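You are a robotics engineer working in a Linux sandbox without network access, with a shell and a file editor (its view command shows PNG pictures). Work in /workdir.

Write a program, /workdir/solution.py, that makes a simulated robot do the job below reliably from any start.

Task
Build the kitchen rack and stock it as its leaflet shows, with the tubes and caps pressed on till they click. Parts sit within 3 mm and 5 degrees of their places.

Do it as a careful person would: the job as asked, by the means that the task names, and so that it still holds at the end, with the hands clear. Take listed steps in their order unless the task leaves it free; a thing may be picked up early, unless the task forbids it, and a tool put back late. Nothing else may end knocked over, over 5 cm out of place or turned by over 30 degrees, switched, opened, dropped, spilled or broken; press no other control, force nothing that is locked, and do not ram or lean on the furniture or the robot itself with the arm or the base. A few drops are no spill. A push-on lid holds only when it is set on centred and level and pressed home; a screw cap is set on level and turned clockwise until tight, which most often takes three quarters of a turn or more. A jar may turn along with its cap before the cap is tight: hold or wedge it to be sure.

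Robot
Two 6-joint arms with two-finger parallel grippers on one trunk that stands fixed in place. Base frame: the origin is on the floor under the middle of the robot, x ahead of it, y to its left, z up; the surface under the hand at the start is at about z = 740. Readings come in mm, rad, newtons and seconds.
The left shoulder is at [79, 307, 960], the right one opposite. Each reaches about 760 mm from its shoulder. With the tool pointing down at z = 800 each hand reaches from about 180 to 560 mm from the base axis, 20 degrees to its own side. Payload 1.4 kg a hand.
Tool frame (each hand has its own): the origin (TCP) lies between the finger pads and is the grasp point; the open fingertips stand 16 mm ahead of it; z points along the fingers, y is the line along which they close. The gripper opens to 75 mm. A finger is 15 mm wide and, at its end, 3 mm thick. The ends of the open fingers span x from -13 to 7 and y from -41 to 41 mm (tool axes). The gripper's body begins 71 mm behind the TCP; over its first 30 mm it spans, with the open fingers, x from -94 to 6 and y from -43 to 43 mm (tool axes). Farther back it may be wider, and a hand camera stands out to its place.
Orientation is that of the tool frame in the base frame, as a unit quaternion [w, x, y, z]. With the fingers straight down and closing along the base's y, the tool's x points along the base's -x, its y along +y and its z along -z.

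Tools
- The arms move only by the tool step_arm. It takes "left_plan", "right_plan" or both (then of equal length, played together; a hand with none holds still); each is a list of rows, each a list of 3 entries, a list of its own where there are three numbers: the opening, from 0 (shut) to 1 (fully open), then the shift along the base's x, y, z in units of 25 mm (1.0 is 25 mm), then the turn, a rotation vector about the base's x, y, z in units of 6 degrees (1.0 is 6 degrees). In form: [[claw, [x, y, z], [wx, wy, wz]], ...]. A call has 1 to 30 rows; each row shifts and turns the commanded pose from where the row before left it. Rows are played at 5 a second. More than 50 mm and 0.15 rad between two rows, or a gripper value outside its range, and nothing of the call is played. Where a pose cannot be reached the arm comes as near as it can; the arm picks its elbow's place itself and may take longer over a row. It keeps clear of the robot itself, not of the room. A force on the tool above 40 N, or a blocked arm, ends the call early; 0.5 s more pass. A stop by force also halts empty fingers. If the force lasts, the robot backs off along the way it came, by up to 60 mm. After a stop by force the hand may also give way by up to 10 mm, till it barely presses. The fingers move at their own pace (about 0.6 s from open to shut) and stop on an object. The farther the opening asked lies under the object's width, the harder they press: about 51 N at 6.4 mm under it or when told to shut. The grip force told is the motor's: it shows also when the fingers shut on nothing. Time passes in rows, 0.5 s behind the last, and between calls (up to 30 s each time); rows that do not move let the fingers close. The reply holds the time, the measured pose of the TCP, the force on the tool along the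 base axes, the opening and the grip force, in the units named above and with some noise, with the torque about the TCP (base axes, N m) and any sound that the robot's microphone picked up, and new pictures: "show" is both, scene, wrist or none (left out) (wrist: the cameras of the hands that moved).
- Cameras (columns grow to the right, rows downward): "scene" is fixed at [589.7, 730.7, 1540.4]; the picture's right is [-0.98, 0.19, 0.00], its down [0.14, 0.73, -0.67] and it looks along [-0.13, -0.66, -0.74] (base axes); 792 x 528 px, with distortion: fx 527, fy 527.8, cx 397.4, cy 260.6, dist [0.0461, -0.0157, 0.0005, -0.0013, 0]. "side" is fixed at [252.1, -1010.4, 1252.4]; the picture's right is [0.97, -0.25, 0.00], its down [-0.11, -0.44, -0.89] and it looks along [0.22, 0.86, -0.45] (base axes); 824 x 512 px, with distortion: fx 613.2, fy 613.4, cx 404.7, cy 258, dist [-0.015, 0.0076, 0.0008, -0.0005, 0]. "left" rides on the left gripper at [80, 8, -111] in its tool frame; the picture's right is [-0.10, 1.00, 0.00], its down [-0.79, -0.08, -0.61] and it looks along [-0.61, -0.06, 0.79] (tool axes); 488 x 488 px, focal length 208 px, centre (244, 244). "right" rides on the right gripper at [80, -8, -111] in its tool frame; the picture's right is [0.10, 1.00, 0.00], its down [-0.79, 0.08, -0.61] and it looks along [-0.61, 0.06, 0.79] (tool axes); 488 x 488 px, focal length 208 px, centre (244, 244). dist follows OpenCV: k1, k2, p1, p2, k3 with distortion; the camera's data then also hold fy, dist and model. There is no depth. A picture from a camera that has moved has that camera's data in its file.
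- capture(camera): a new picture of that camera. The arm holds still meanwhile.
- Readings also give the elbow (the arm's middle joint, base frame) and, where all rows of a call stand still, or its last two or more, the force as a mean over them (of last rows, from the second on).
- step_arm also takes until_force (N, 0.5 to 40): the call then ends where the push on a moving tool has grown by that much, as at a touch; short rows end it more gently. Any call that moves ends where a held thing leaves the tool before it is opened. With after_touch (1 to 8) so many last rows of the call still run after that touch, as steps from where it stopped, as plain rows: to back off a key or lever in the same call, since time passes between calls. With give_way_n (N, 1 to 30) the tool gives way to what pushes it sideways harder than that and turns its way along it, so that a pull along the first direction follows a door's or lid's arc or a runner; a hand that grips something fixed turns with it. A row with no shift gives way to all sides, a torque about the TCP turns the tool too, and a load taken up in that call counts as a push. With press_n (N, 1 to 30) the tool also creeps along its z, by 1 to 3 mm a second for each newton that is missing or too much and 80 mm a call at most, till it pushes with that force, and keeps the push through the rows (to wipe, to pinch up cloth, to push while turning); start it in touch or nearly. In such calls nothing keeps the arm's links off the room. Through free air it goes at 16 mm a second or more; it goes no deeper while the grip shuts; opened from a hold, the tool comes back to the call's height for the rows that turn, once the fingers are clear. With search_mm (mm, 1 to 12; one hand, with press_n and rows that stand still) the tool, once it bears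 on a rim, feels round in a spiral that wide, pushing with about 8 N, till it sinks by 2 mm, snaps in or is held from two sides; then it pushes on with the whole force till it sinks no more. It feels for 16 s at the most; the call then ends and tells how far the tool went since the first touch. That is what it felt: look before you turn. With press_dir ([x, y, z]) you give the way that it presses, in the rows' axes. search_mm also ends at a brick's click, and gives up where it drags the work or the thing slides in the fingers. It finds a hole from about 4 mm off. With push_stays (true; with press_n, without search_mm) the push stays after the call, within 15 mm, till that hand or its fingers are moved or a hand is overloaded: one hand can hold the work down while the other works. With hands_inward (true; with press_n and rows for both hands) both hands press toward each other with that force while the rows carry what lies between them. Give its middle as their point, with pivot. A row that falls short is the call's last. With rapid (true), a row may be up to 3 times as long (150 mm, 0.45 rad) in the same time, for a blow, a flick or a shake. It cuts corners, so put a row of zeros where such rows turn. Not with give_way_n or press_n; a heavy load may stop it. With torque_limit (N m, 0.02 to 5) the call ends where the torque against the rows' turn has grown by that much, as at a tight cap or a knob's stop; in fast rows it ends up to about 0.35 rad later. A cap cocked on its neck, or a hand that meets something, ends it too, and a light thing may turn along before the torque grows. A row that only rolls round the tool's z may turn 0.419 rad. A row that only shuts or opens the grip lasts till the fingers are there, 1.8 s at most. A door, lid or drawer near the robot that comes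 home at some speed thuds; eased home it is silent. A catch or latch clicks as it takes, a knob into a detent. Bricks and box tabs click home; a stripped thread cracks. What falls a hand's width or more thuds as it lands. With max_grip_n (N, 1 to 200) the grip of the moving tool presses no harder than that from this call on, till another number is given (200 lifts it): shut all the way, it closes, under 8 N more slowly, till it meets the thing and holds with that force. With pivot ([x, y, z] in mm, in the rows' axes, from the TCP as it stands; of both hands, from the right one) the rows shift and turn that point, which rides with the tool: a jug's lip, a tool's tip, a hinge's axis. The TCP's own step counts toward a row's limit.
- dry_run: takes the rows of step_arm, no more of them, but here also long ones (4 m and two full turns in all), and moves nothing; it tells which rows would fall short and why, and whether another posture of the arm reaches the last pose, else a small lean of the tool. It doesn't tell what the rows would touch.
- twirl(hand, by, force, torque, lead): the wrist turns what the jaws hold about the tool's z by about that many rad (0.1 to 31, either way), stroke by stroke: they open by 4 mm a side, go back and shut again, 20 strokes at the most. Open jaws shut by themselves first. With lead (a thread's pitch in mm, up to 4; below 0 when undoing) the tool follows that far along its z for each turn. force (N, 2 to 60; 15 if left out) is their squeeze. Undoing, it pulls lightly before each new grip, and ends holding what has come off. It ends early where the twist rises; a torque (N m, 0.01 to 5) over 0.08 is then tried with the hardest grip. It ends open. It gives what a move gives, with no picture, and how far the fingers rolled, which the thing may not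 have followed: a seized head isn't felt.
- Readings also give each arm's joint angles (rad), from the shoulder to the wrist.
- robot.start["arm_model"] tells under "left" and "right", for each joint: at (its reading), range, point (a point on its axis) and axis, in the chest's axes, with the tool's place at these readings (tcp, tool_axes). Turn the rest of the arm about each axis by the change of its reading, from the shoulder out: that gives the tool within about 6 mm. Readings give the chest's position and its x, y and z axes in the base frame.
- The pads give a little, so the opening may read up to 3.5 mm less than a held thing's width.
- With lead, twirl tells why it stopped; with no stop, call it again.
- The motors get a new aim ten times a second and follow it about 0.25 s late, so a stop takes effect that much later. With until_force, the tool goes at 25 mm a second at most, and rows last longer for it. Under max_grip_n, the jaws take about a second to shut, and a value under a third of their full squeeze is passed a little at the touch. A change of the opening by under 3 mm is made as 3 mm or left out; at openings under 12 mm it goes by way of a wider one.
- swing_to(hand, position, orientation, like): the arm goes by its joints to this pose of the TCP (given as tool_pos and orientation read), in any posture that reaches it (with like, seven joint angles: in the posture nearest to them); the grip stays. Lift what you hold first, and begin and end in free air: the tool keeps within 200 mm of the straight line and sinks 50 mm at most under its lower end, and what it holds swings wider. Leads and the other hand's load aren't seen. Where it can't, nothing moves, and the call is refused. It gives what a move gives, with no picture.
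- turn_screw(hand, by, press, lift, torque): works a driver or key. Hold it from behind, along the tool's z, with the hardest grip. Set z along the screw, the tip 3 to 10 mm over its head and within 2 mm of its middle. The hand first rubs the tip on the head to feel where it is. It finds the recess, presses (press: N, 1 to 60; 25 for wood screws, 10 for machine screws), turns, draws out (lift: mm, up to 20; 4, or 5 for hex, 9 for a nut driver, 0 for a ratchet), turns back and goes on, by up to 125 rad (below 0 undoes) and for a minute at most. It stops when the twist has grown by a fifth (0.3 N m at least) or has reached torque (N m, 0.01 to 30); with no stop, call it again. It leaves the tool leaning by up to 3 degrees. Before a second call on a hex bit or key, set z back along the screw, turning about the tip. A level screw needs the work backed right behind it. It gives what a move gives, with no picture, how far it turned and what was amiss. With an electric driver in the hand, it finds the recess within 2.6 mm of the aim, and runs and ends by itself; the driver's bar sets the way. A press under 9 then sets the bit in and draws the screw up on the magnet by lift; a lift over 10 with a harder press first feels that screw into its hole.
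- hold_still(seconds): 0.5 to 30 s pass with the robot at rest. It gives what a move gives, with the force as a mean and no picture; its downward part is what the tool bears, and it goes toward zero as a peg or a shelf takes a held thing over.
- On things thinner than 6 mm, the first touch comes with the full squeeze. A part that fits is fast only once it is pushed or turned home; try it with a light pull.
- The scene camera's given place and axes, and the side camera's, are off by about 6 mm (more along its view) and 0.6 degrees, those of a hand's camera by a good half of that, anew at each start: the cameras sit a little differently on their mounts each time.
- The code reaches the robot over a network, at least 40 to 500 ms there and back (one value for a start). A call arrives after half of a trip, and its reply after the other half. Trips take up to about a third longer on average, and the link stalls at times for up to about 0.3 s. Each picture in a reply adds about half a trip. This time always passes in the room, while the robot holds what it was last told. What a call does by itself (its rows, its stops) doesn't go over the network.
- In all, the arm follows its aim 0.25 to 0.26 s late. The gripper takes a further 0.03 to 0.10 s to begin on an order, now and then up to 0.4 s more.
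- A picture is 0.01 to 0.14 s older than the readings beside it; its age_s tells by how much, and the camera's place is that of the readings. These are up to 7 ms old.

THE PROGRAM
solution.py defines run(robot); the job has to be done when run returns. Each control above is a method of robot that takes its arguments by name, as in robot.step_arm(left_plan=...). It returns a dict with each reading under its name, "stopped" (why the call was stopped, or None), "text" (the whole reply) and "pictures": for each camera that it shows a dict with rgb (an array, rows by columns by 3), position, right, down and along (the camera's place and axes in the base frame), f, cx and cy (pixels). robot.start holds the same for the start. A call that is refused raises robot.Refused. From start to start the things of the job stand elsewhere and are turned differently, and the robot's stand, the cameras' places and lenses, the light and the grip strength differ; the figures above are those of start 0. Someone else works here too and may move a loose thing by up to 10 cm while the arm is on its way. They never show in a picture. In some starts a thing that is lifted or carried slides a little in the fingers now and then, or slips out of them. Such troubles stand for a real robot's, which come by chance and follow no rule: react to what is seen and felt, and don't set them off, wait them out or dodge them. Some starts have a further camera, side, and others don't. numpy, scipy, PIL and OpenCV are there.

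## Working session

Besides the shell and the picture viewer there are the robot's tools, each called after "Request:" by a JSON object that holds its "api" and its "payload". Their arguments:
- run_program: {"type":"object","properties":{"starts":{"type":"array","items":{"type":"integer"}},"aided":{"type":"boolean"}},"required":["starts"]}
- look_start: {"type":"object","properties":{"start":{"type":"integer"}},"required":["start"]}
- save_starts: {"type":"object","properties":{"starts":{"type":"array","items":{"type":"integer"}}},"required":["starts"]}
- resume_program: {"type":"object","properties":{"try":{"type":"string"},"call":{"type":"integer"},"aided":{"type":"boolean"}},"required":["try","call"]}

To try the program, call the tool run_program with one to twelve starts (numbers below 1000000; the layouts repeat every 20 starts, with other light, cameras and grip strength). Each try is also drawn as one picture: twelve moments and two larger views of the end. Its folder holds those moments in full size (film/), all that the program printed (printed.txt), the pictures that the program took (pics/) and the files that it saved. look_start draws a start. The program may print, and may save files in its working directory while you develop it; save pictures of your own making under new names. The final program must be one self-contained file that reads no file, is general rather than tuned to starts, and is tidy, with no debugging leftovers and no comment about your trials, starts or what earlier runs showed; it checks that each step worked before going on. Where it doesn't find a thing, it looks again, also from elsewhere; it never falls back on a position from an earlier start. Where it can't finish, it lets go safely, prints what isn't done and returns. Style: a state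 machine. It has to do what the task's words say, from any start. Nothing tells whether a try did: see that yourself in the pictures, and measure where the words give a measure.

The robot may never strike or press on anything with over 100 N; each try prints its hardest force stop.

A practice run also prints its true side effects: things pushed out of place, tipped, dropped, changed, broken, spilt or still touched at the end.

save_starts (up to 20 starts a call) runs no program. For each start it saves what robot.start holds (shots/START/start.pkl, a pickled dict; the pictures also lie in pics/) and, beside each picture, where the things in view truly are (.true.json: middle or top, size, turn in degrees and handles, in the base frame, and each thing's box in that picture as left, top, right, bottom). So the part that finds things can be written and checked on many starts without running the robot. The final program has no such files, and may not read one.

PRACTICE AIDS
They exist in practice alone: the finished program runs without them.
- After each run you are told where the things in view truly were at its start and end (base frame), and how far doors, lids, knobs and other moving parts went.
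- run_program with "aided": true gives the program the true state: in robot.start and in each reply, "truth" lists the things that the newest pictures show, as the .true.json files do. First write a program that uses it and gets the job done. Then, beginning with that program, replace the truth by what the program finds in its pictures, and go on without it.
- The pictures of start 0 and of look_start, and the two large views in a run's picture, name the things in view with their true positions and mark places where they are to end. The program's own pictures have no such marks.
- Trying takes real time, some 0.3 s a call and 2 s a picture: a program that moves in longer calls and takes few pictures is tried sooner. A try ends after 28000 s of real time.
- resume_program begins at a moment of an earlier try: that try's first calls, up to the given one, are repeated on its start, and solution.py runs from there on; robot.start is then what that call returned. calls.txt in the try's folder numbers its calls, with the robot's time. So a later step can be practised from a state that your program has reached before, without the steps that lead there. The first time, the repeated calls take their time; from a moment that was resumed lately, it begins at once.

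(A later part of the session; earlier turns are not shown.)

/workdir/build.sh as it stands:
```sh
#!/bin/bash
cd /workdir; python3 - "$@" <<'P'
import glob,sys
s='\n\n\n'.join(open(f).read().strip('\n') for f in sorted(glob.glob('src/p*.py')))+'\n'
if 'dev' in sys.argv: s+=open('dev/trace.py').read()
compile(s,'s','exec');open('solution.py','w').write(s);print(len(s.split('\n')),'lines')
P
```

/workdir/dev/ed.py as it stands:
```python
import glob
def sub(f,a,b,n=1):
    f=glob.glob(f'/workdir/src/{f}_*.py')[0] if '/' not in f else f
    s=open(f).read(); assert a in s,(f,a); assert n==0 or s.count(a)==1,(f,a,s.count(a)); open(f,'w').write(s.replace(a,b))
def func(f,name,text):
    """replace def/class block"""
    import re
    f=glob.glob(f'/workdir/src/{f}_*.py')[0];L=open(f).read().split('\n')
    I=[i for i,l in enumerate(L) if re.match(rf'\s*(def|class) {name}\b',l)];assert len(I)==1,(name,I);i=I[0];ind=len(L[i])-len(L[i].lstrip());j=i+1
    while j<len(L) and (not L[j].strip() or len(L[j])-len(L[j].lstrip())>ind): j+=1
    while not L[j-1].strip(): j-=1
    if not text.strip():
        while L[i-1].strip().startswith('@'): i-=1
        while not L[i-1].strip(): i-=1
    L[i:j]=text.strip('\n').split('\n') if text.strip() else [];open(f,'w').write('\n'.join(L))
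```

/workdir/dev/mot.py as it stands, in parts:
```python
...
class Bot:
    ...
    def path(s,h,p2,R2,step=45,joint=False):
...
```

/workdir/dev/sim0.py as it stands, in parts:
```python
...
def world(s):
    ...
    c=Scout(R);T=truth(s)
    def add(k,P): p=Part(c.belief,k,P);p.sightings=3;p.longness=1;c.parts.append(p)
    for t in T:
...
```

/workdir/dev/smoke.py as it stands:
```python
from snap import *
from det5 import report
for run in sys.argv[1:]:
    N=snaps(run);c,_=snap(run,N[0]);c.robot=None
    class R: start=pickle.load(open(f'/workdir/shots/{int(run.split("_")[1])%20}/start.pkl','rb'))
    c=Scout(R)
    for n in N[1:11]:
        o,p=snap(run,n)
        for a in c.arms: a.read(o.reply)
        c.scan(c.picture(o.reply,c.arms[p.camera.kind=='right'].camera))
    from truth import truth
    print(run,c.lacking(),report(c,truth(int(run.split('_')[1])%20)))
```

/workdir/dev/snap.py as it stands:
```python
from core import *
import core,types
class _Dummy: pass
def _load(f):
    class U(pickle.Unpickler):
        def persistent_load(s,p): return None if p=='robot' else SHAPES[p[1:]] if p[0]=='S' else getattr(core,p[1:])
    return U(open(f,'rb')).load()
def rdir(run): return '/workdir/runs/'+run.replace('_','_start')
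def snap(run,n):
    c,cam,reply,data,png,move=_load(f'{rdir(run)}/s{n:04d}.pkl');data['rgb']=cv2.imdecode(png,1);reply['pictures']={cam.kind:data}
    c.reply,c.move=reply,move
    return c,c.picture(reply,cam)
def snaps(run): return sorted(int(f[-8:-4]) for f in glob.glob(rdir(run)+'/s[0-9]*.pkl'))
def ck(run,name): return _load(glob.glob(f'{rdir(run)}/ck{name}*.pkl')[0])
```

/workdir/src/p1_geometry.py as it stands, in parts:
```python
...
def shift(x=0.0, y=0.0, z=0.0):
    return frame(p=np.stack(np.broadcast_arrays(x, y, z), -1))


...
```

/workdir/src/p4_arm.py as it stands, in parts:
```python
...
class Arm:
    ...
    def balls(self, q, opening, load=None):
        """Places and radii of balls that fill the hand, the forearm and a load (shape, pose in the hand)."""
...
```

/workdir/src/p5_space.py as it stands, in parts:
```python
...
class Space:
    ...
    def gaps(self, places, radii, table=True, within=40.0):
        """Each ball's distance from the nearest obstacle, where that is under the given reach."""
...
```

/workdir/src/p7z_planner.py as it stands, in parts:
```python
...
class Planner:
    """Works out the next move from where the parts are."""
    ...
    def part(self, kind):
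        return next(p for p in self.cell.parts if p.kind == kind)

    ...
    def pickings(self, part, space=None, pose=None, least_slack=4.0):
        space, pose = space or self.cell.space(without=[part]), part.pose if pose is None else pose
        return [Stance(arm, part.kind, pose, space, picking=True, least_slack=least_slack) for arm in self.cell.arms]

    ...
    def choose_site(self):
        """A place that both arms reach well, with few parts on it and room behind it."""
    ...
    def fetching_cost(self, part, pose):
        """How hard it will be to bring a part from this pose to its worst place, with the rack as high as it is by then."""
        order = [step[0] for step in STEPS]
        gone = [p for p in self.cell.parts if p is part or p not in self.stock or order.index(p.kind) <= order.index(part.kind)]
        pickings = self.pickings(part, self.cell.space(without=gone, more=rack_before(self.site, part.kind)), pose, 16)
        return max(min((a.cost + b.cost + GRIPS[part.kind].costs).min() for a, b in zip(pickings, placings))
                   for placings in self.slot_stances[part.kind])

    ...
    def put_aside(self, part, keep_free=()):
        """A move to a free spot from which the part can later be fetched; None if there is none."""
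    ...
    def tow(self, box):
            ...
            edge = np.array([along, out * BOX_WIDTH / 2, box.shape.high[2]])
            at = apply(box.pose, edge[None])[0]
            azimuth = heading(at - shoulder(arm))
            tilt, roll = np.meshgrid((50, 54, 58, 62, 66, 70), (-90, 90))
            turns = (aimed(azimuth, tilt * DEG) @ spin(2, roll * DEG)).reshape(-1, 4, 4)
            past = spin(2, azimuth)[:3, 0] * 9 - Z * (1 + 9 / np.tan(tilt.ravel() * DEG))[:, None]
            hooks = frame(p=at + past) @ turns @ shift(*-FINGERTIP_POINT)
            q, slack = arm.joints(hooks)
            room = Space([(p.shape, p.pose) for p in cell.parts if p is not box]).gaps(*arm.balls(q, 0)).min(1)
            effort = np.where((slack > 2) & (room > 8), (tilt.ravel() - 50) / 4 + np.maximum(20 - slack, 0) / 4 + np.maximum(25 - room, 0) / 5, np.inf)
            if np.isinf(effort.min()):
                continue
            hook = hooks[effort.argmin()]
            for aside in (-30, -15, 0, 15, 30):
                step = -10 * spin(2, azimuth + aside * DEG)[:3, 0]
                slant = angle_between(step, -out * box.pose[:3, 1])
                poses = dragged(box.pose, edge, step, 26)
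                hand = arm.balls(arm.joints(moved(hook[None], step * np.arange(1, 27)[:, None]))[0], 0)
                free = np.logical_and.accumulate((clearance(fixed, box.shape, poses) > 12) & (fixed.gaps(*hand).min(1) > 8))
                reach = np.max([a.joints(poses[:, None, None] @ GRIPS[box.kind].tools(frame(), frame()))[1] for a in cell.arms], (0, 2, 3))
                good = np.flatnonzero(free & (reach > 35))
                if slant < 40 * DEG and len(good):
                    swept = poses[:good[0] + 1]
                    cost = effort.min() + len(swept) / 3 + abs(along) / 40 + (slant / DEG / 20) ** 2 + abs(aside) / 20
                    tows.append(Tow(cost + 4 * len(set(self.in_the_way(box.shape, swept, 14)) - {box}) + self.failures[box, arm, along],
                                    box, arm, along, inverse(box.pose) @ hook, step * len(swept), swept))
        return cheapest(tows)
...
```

```bash
cd /workdir/dev; sed -i 's/p.longness=1;/p.longness=3;/' sim0.py; (OMP_NUM_THREADS=1 python3 sim1.py 0 0 1 2 3 4 5 6 7 8 9 > /tmp/s0.txt 2>&1 &  OMP_NUM_THREADS=1 python3 sim1.py 0 10 11 12 13 14 15 16 17 18 19 > /tmp/s90.txt 2>&1; wait); cat /tmp/s0.txt /tmp/s90.txt
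```

```text
0/0: site [340. 140.] 90 >loL5 >loR9 >baL1 >shR6 L1 L1 R3 L7 L1 L2 R1 R1 R1 R7 R2 R5 L3 R3 L3 R3 NONE:yellow box NONE:yellow box NONE:yellow box FAILED 8s
1/0: site [370.  90.] 0 >shR4 >shR7 >loL5 >baL1 L1 L2 L4 L5 L1 L2 L1 R1 R1 R1 R2 R1 L3 L3 R3 R3 NONE:yellow box NONE:yellow box NONE:yellow box FAILED 9s
2/0: site [410.   0.] 90 >shR4 >shR4 >baR1 >caR7 L1 L1 L1 L3 L1 L2 R1 R1 R1 R1 R2 R3 R3 L3 R3 L4 NONE:yellow box NONE:yellow box NONE:yellow box FAILED 8s
3/0: site [340. -40.] 80 >shL4 >shR5 >baL1 L1 L2 L1 L5 L2 L4 L1 R1 R1 L3 R2 R1 R3 L3 L3 L3 NONE:yellow box NONE:yellow box NONE:yellow box FAILED 7s
4/0: site [370. -50.] 0 >caR5 >shL6 >shL9 >baR1 L1 L1 R1 L1 L1 L2 R1 L1 L1 R1 R2 R1 L3 R3 R3 R3 NONE:yellow box NONE:yellow box NONE:yellow box FAILED 8s
5/0: site [350.   0.] 0 >shR4 >shR6 >loR5 >baL1 >piR8 L1 L1 L1 R2 L1 L2 R1 R1 R1 R1 R2 R3 L3 R3 L3 R6 NONE:yellow box NONE:yellow box NONE:yellow box FAILED 8s
6/0: site [370.  70.] 0 >piR6 >baL1 L1 L1 L1 L3 L1 L2 R1 R1 R3 R5 R2 R3 L3 L3 R3 L3 NONE:yellow box NONE:yellow box NONE:yellow box FAILED 8s
7/0: site [370.  50.] 0 >shR5 >loR5 >baL1 >shR6 L1 R1 L1 L6 L1 L1 R1 R1 R1 R6 R2 R2 R3 L3 R3 L3 NONE:yellow box NONE:yellow box NONE:yellow box FAILED 7s
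8/0: site [370.  20.] 0 >caL5 >shR5 >baL1 >shL10 >shR6 L1 L1 L1 >beL13 L2 L1 L1 L1 R1 R1 R1 R2 R2 R3 L3 L3 L3 NONE:yellow box NONE:yellow box NONE:yellow box FAILED 8s
9/0: site [380. -10.] 80 >caR6 >piR6 >baL1 L1 R2 L2 L1 L1 L1 L1 R1 R1 R1 R2 R2 L3 R3 L3 R3 NONE:yellow box NONE:yellow box NONE:yellow box FAILED 8s
10/0: site [ 340. -140.] 90 >shR4 >piR5 >baR1 L1 L1 L1 L2 L1 L3 R1 L1 R1 R5 R2 R2 R3 L3 L3 L6 NONE:yellow box NONE:yellow box NONE:yellow box FAILED 8s
11/0: site [370.  80.] 0 >caL5 >shR7 >loR5 >baL1 L1 R1 L1 L11 L1 L3 R1 R1 R1 R1 >orR7 NONE:pink box NONE:pink box NONE:pink box FAILED 10s
12/0: site [370. -40.] 0 >loL4 >baR1 >piR6 >orR22 L1 >beL12 L1 L1 L3 L1 L1 R1 L1 R1 R5 R2 R1 R3 L3 R3 L3 NONE:yellow box NONE:yellow box NONE:yellow box FAILED 8s
13/0: site [370.  70.] 0 >loL4 >baL1 L1 L1 L1 L3 L1 L2 R1 L1 R1 R9 R2 R3 R3 L3 R3 R5 NONE:yellow box NONE:yellow box NONE:yellow box FAILED 7s
14/0: site [350. -60.] 80 >loR4 >piR7 >baL1 L1 R1 L1 R1 L1 L2 R1 R1 R3 R7 R2 R1 L3 R3 L3 L6 NONE:yellow box NONE:yellow box NONE:yellow box FAILED 7s
15/0: site [450. -60.] 90 >shR4 >baL1 >piR6 L1 L1 R1 L1 L1 L2 R1 R2 R4 R6 R2 R3 R3 L3 R3 L3 NONE:yellow box NONE:yellow box NONE:yellow box FAILED 9s
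16/0: site [370. -20.] 0 >caR5 >caR6 >shL5 >baL1 >loL28 L1 L1 L3 L2 L1 L1 R1 L1 R1 R1 R2 R2 L3 R3 R3 L3 NONE:yellow box NONE:yellow box NONE:yellow box FAILED 9s
17/0: site [390.   0.] 80 >shR4 >baL1 L1 L1 L1 L1 L1 L1 R1 R1 R1 R1 R2 R2 L3 L3 L3 L7 NONE:yellow box NONE:yellow box NONE:yellow box FAILED 8s
18/0: site [370. -10.] 0 >shR5 >loL6 >baR1 L1 L1 L1 L4 L1 L2 R1 R1 R1 R3 R2 R2 L3 R3 L3 R3 NONE:yellow box NONE:yellow box NONE:yellow box FAILED 9s
19/0: site [340.  80.] 90 >shR4 >loL5 >baL1 >caL6 L1 L1 L1 L1 L1 L3 R1 R1 R1 R1 R2 R1 L3 L3 L3 L3 NONE:yellow box NONE:yellow box NONE:yellow box FAILED 8s
```

```bash
cd /workdir/dev; cat > /tmp/a.py <<'P'
import sys; sys.path.insert(0,'/workdir/dev')
from sim0 import *
c=world(9);P=Planner(c);P.choose_site();b=P.part('base');b.local=P.site
y=P.part('yellow box');print(y.pose,P.fetching_cost(y,y.pose),[k.cost.min() for k in P.pickings(y)])
print(P.put_aside(y));w=P.tow(y);print(w and w[:4])
for x in (600,550,500,450):
  T=shift(x,250,740);print(x,P.fetching_cost(y,T))
print([s.cost.min() for s in P.slot_stances['yellow box'][0]])
P
OMP_NUM_THREADS=1 python3 /tmp/a.py
```

```text
[[ -0.17  -0.98   0.   689.  ]
 [  0.98  -0.17   0.   132.  ]
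 [  0.     0.     1.   740.  ]
 [  0.     0.     0.     1.  ]] inf [np.float64(inf), np.float64(inf)]
None
None
600 0.3803168853606975
550 0.3803168853606975
500 0.3803168853606975
450 0.3803168853606975
[np.float64(0.09063952211969135), np.float64(0.09063952211969135)]
```

```bash
cd /workdir/dev; cat > /tmp/e.py <<'P'
import sys; sys.path.insert(0,'/workdir/dev')
from ed import *
sub('p7z','.gaps(*arm.balls(q, 0)).min(1)','.gaps(*arm.balls(q, 0), table=False).min(1)')
sub('p7z','fixed.gaps(*hand).min(1)','fixed.gaps(*hand, table=False).min(1)')
P
python3 /tmp/e.py; grep -n "gaps(" ../src/*.py | grep -v "table=False" | cut -c1-170; (OMP_NUM_THREADS=1 python3 sim1.py 0 0 1 2 3 4 5 6 7 8 9 > /tmp/s0.txt 2>&1 &  OMP_NUM_THREADS=1 python3 sim1.py 0 10 11 12 13 14 15 16 17 18 19 > /tmp/s90.txt 2>&1; wait); cat /tmp/s0.txt /tmp/s90.txt | sed -E 's/( [LR][0-4]\b)+/ ../g'
```

```text
../src/p5_space.py:22:    def gaps(self, places, radii, table=True, within=40.0):
../src/p5_space.py:70:    at_ends = space.gaps(*arm.balls(nodes[:2], opening, arm.load))
../src/p5_space.py:78:        return not leans and (space.gaps(*arm.balls(path, opening, arm.load)) > need).all()
../src/p6_cell.py:152:            free = (self.space(arm).gaps(places, radii) > 25).all(1) & (places[..., 2] - radii > TABLE_Z + 95).all(1)
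../src/p8_skills.py:178:        if self.space(arm).gaps(*arm.balls(arm.q, arm.opening, arm.load)).min() < 5:
0/0: site [340. 140.] 90 >loL5 >loR9 >baL1 >shR6 TOWyeR(sl27 l70) .. L7 .. R7 .. R5 .. OK 7s
1/0: site [370.  90.] 0 >shR4 >shR7 >loL5 >baL1 TOWyeL(sl46 l80) .. L5 .. OK 8s
2/0: site [410.   0.] 90 >shR4 >shR4 >baR1 >caR7 TOWyeL(sl26 l90) .. OK 8s
3/0: site [340. -40.] 80 >shL4 >shR5 >baL1 TOWyeR(sl2 l120) .. L5 .. R7 OK 7s
4/0: site [370. -50.] 0 >caR5 >shL6 >shL9 >baR1 TOWyeR(sl55 l80) .. OK 8s
5/0: site [350.   0.] 0 >shR4 >shR6 >loR5 >baL1 >piR8 TOWyeL(sl42 l70) .. R6 L5 OK 8s
6/0: site [370.  70.] 0 >piR6 >baL1 TOWyeL(sl31 l70) .. R5 .. OK 8s
7/0: site [370.  50.] 0 >shR5 >loR5 >baL1 >shR6 TOWyeL(sl39 l90) .. L6 .. R6 .. OK 7s
8/0: site [370.  20.] 0 >caL5 >shR5 >baL1 >shL10 >shR6 TOWyeL(sl62 l70) >yeR19 .. >beL13 .. R9 .. OK 8s
9/0: site [380. -10.] 80 >caR6 >piR6 >baL1 TOWyeL(sl52 l50) .. OK 7s
10/0: site [ 340. -140.] 90 >shR4 >piR5 >baR1 TOWyeL(sl47 l40) .. R5 .. L6 L5 OK 7s
11/0: site [370.  80.] 0 >caL5 >shR7 >loR5 >baL1 TOWpiR(sl111 l20) TOWyeL(sl37 l70) .. L11 .. R6 .. OK 8s
12/0: site [370. -40.] 0 >loL4 >baR1 >piR6 TOWyeL(sl23 l70) >orR22 .. >beL12 .. R5 .. L7 OK 8s
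13/0: site [370.  70.] 0 >loL4 >baL1 TOWyeL(sl38 l100) .. R9 .. R5 .. OK 7s
14/0: site [350. -60.] 80 >loR4 >piR7 >baL1 >shR21 TOWyeR(sl23 l80) .. L6 R5 OK 7s
15/0: site [450. -60.] 90 >shR4 >baL1 >piR6 TOWyeR(sl37 l70) .. R6 .. OK 9s
16/0: site [370. -20.] 0 >caR5 >caR6 >shL5 >baL1 >loL28 TOWyeL(sl20 l60) .. L6 OK 8s
17/0: site [390.   0.] 80 >shR4 >baL1 TOWyeL(sl32 l80) .. L7 .. OK 8s
18/0: site [370. -10.] 0 >shR5 >loL6 >baR1 TOWyeR(sl18 l70) .. R6 OK 8s
19/0: site [340.  80.] 90 >shR4 >loL5 >baL1 >caL6 TOWyeL(sl38 l90) .. OK 7s
```

```bash
cd /workdir; ./build.sh dev; cd dev; OMP_NUM_THREADS=1 python3 smoke.py 022_1 2>&1 | tail -3
```

```text
2207 lines
022_1 ['long tube'] off [-11.   2.] 1.0; long tube d3 n1 l1.0; med 2.2; extra cap [383. 240.] n3 l0.0; extra short tube [ 402. -335.] n3 l-3.0
```

Request:
{"api": "run_program", "payload": {"starts": [21,23,28,31], "aided": true}}

```text
start 21: the program ran to its end; ended at 8046 s after 3809 calls; force stops 12, the hardest at 47 N; side effects: none; picture: runs/026_start21/film.png
truly, at the start (base frame, mm): rack base middle [551.0, 110.0, 757.0], turned -90.0 degrees; rack shelf middle [657.0, 457.0, 762.0], turned -88.0 degrees; rack shelf middle [675.0, -260.0, 762.0], turned 120.0 degrees; food bag box middle [485.0, 389.0, 765.0], turned -86.0 degrees; glove box middle [477.0, -179.0, 758.0], turned 110.0 degrees; baking paper box middle [696.0, 157.0, 760.0], turned -88.0 degrees; long tube middle [536.0, 551.0, 751.0], turned -161.0 degrees; short tube middle [488.0, 260.0, 751.0], turned 12.0 degrees; corner cap middle [395.0, 420.0, 750.0], turned -44.0 degrees; long tube middle [341.0, 151.0, 751.0], turned 105.0 degrees; short tube middle [318.0, -1.0, 751.0], turned -122.0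 degrees; corner cap middle [399.0, 294.0, 750.0], turned -87.0 degrees; long tube middle [295.0, 276.0, 751.0], turned -98.0 degrees; short tube middle [348.0, -152.0, 751.0], turned -55.0 degrees; corner cap middle [385.0, -39.0, 750.0], turned 73.0 degrees; long tube middle [372.0, 534.0, 751.0], turned 33.0 degrees
truly, at the end (base frame, mm): rack base middle [381.0, 81.0, 757.0], turned 179.0 degrees; rack shelf middle [381.0, 80.0, 856.0], turned 179.0 degrees; rack shelf middle [287.0, 365.0, 762.0], turned -3.0 degrees; food bag box middle [381.0, 80.0, 772.0], turned 179.0 degrees; glove box middle [382.0, 81.0, 868.0], turned -1.0 degrees; baking paper box middle [591.0, 145.0, 760.0], turned -51.0 degrees; long tube middle [284.0, 26.0, 804.0], turned 46.0 degrees; short tube middle [478.0, 135.0, 894.0], turned 84.0 degrees; corner cap middle [444.0, 448.0, 750.0], turned -23.0 degrees; long tube middle [477.0, 135.0, 804.0], turned 122.0 degrees; short tube middle [476.0, 23.0, 894.0], turned -132.0 degrees; corner cap middle [380.0, 304.0, 781.0], turned -104.0 degrees; long tube middle [476.0, 23.0, 804.0], turned -156.0 degrees; short tube middle [286.0, 137.0, 894.0], turned -49.0 degrees; corner cap middle [194.0, 425.0, 781.0], turned -122.0 degrees; long tube middle [285.0, 138.0, 804.0], turned 96.0 degrees
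fit: the cap does not go home
fit: the cap does not go home
fit: the cap does not go home
fit: the cap does not go home
fit: the cap does not go home
fit: the cap does not go home
Not done: 2 x cap, 1 x yellow box
END t 8045.9 calls 3809 cpu 357

start 23: the program ran to its end; ended at 795 s after 476 calls; force stops 0; side effects: none; picture: runs/026_start23/film.png
truly, at the start (base frame, mm): rack base middle [614.0, 82.0, 757.0], turned 87.0 degrees; rack shelf middle [702.0, 365.0, 762.0], turned -95.0 degrees; rack shelf middle [563.0, -223.0, 762.0], turned -84.0 degrees; food bag box middle [563.0, 321.0, 765.0], turned -90.0 degrees; glove box middle [365.0, -400.0, 758.0], turned -8.0 degrees; baking paper box middle [760.0, -31.0, 760.0], turned -89.0 degrees; long tube middle [423.0, 149.0, 751.0], turned -110.0 degrees; short tube middle [366.0, 28.0, 751.0], turned 64.0 degrees; corner cap middle [327.0, 316.0, 750.0], turned -122.0 degrees; long tube middle [458.0, 371.0, 751.0], turned 97.0 degrees; short tube middle [461.0, 5.0, 751.0], turned -119.0 degrees; corner cap middle [464.0, 223.0, 750.0], turned 162.0 degrees; long tube middle [576.0, 493.0, 751.0], turned 174.0 degrees; short tube middle [497.0, -82.0, 751.0], turned 25.0 degrees; corner cap middle [491.0, 280.0, 750.0], turned 120.0 degrees; long tube middle [406.0, 285.0, 751.0], turned -100.0 degrees
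truly, at the end (base frame, mm): rack base middle [340.0, -126.0, 757.0], turned 90.0 degrees; rack shelf middle [340.0, -126.0, 856.0], turned -90.0 degrees; rack shelf middle [563.0, -223.0, 762.0], turned -84.0 degrees; food bag box middle [340.0, -127.0, 772.0], turned 90.0 degrees; glove box middle [365.0, -400.0, 758.0], turned -8.0 degrees; baking paper box middle [760.0, -31.0, 760.0], turned -89.0 degrees; long tube middle [284.0, -30.0, 804.0], turned 64.0 degrees; short tube middle [396.0, -222.0, 894.0], turned -126.0 degrees; corner cap middle [327.0, 316.0, 750.0], turned -122.0 degrees; long tube middle [284.0, -222.0, 804.0], turned 40.0 degrees; short tube middle [284.0, -222.0, 894.0], turned -111.0 degrees; corner cap middle [464.0, 223.0, 750.0], turned 162.0 degrees; long tube middle [396.0, -222.0, 804.0], turned 89.0 degrees; short tube middle [396.0, -30.0, 894.0], turned 81.0 degrees; corner cap middle [491.0, 280.0, 750.0], turned 120.0 degrees; long tube middle [396.0, -30.0, 804.0], turned 66.0 degrees
choose: no way to bring a short tube
choose: no way to bring a short tube
choose: no way to bring a short tube
choose: no way to bring a short tube
choose: no way to bring a short tube
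choose: no way to bring a short tube
Not done: 1 x short tube, 1 x pink box, 1 x orange shelf, 4 x cap, 1 x yellow box
END t 795.4 calls 476 cpu 67

start 28: the program ran to its end; ended at 1885 s after 946 calls; force stops 0; side effects: none; picture: runs/026_start28/film.png
truly, at the start (base frame, mm): rack base middle [522.0, 2.0, 757.0], turned -88.0 degrees; rack shelf middle [767.0, 319.0, 762.0], turned 0.0 degrees; rack shelf middle [682.0, -367.0, 762.0], turned 91.0 degrees; food bag box middle [460.0, 177.0, 765.0], turned 176.0 degrees; glove box middle [490.0, -200.0, 758.0], turned -24.0 degrees; baking paper box middle [668.0, 132.0, 760.0], turned 75.0 degrees; long tube middle [619.0, 382.0, 751.0], turned 138.0 degrees; short tube middle [304.0, 136.0, 751.0], turned -109.0 degrees; corner cap middle [445.0, 380.0, 750.0], turned 59.0 degrees; long tube middle [491.0, 314.0, 751.0], turned -120.0 degrees; short tube middle [366.0, -97.0, 751.0], turned -76.0 degrees; corner cap middle [359.0, 61.0, 750.0], turned 94.0 degrees; long tube middle [516.0, 466.0, 751.0], turned 30.0 degrees; short tube middle [412.0, -304.0, 751.0], turned -58.0 degrees; corner cap middle [563.0, 243.0, 750.0], turned 119.0 degrees; long tube middle [278.0, 225.0, 751.0], turned 121.0 degrees
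truly, at the end (base frame, mm): rack base middle [667.0, 87.0, 757.0], turned 102.0 degrees; rack shelf middle [604.0, 349.0, 762.0], turned -31.0 degrees; rack shelf middle [682.0, -367.0, 762.0], turned 91.0 degrees; food bag box middle [318.0, 398.0, 765.0], turned -125.0 degrees; glove box middle [490.0, -200.0, 758.0], turned -24.0 degrees; baking paper box middle [274.0, -651.0, 760.0], turned -24.0 degrees; long tube middle [592.0, 169.0, 804.0], turned -5.0 degrees; short tube middle [415.0, -437.0, 751.0], turned -112.0 degrees; corner cap middle [445.0, 380.0, 750.0], turned 59.0 degrees; long tube middle [742.0, 5.0, 804.0], turned 138.0 degrees; short tube middle [271.0, -509.0, 751.0], turned -135.0 degrees; corner cap middle [296.0, -199.0, 750.0], turned 149.0 degrees; long tube middle [633.0, -19.0, 804.0], turned 62.0 degrees; short tube middle [412.0, -304.0, 751.0], turned -58.0 degrees; corner cap middle [563.0, 243.0, 750.0], turned 119.0 degrees; long tube middle [214.0, 63.0, 751.0], turned 48.0 degrees
choose: no way to bring a long tube
choose: no way to bring a long tube
choose: no way to bring a long tube
choose: no way to bring a long tube
choose: no way to bring a long tube
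choose: no way to bring a long tube
Not done: 1 x long tube, 1 x blue box, 1 x beige shelf, 4 x short tube, 1 x pink box, 1 x orange shelf, 4 x cap, 1 x yellow box
END t 1884.5 calls 946 cpu 261

start 31: the program ran to its end; ended at 3229 s after 1411 calls; force stops 4, the hardest at 40 N; side effects: none; picture: runs/026_start31/film.png
truly, at the start (base frame, mm): rack base middle [551.0, 110.0, 757.0], turned -90.0 degrees; rack shelf middle [734.0, 478.0, 762.0], turned -160.0 degrees; rack shelf middle [767.0, -222.0, 762.0], turned -172.0 degrees; food bag box middle [480.0, 400.0, 765.0], turned 158.0 degrees; glove box middle [595.0, -182.0, 758.0], turned -90.0 degrees; baking paper box middle [684.0, 74.0, 760.0], turned -89.0 degrees; long tube middle [401.0, 235.0, 751.0], turned 117.0 degrees; short tube middle [493.0, -212.0, 751.0], turned -57.0 degrees; corner cap middle [509.0, -69.0, 750.0], turned -20.0 degrees; long tube middle [299.0, 61.0, 751.0], turned 123.0 degrees; short tube middle [419.0, 81.0, 751.0], turned -116.0 degrees; corner cap middle [526.0, 263.0, 750.0], turned 68.0 degrees; long tube middle [568.0, 543.0, 751.0], turned 2.0 degrees; short tube middle [331.0, -117.0, 751.0], turned 172.0 degrees; corner cap middle [402.0, 12.0, 750.0], turned 146.0 degrees; long tube middle [337.0, 565.0, 751.0], turned 7.0 degrees
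truly, at the end (base frame, mm): rack base middle [353.0, -135.0, 757.0], turned -90.0 degrees; rack shelf middle [353.0, -135.0, 856.0], turned 90.0 degrees; rack shelf middle [459.0, -488.0, 762.0], turned 154.0 degrees; food bag box middle [353.0, -135.0, 772.0], turned 90.0 degrees; glove box middle [575.0, -186.0, 758.0], turned -87.0 degrees; baking paper box middle [575.0, 96.0, 760.0], turned -83.0 degrees; long tube middle [297.0, -39.0, 804.0], turned 55.0 degrees; short tube middle [297.0, -231.0, 894.0], turned -90.0 degrees; corner cap middle [509.0, -69.0, 750.0], turned -20.0 degrees; long tube middle [297.0, -231.0, 804.0], turned 54.0 degrees; short tube middle [408.0, -39.0, 894.0], turned 89.0 degrees; corner cap middle [526.0, 263.0, 750.0], turned 68.0 degrees; long tube middle [409.0, -231.0, 804.0], turned 88.0 degrees; short tube middle [409.0, -231.0, 894.0], turned -113.0 degrees; corner cap middle [402.0, 12.0, 750.0], turned 146.0 degrees; long tube middle [409.0, -39.0, 804.0], turned 76.0 degrees
take: things have moved around the pink box
take: things have moved around the pink box
choose: not found: cap, pink box
take: things have moved around the pink box
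take: things have moved around the pink box
choose: not found: pink box
Not done: 1 x pink box, 1 x orange shelf, 4 x cap, 1 x yellow box
END t 3229.3 calls 1411 cpu 203
```

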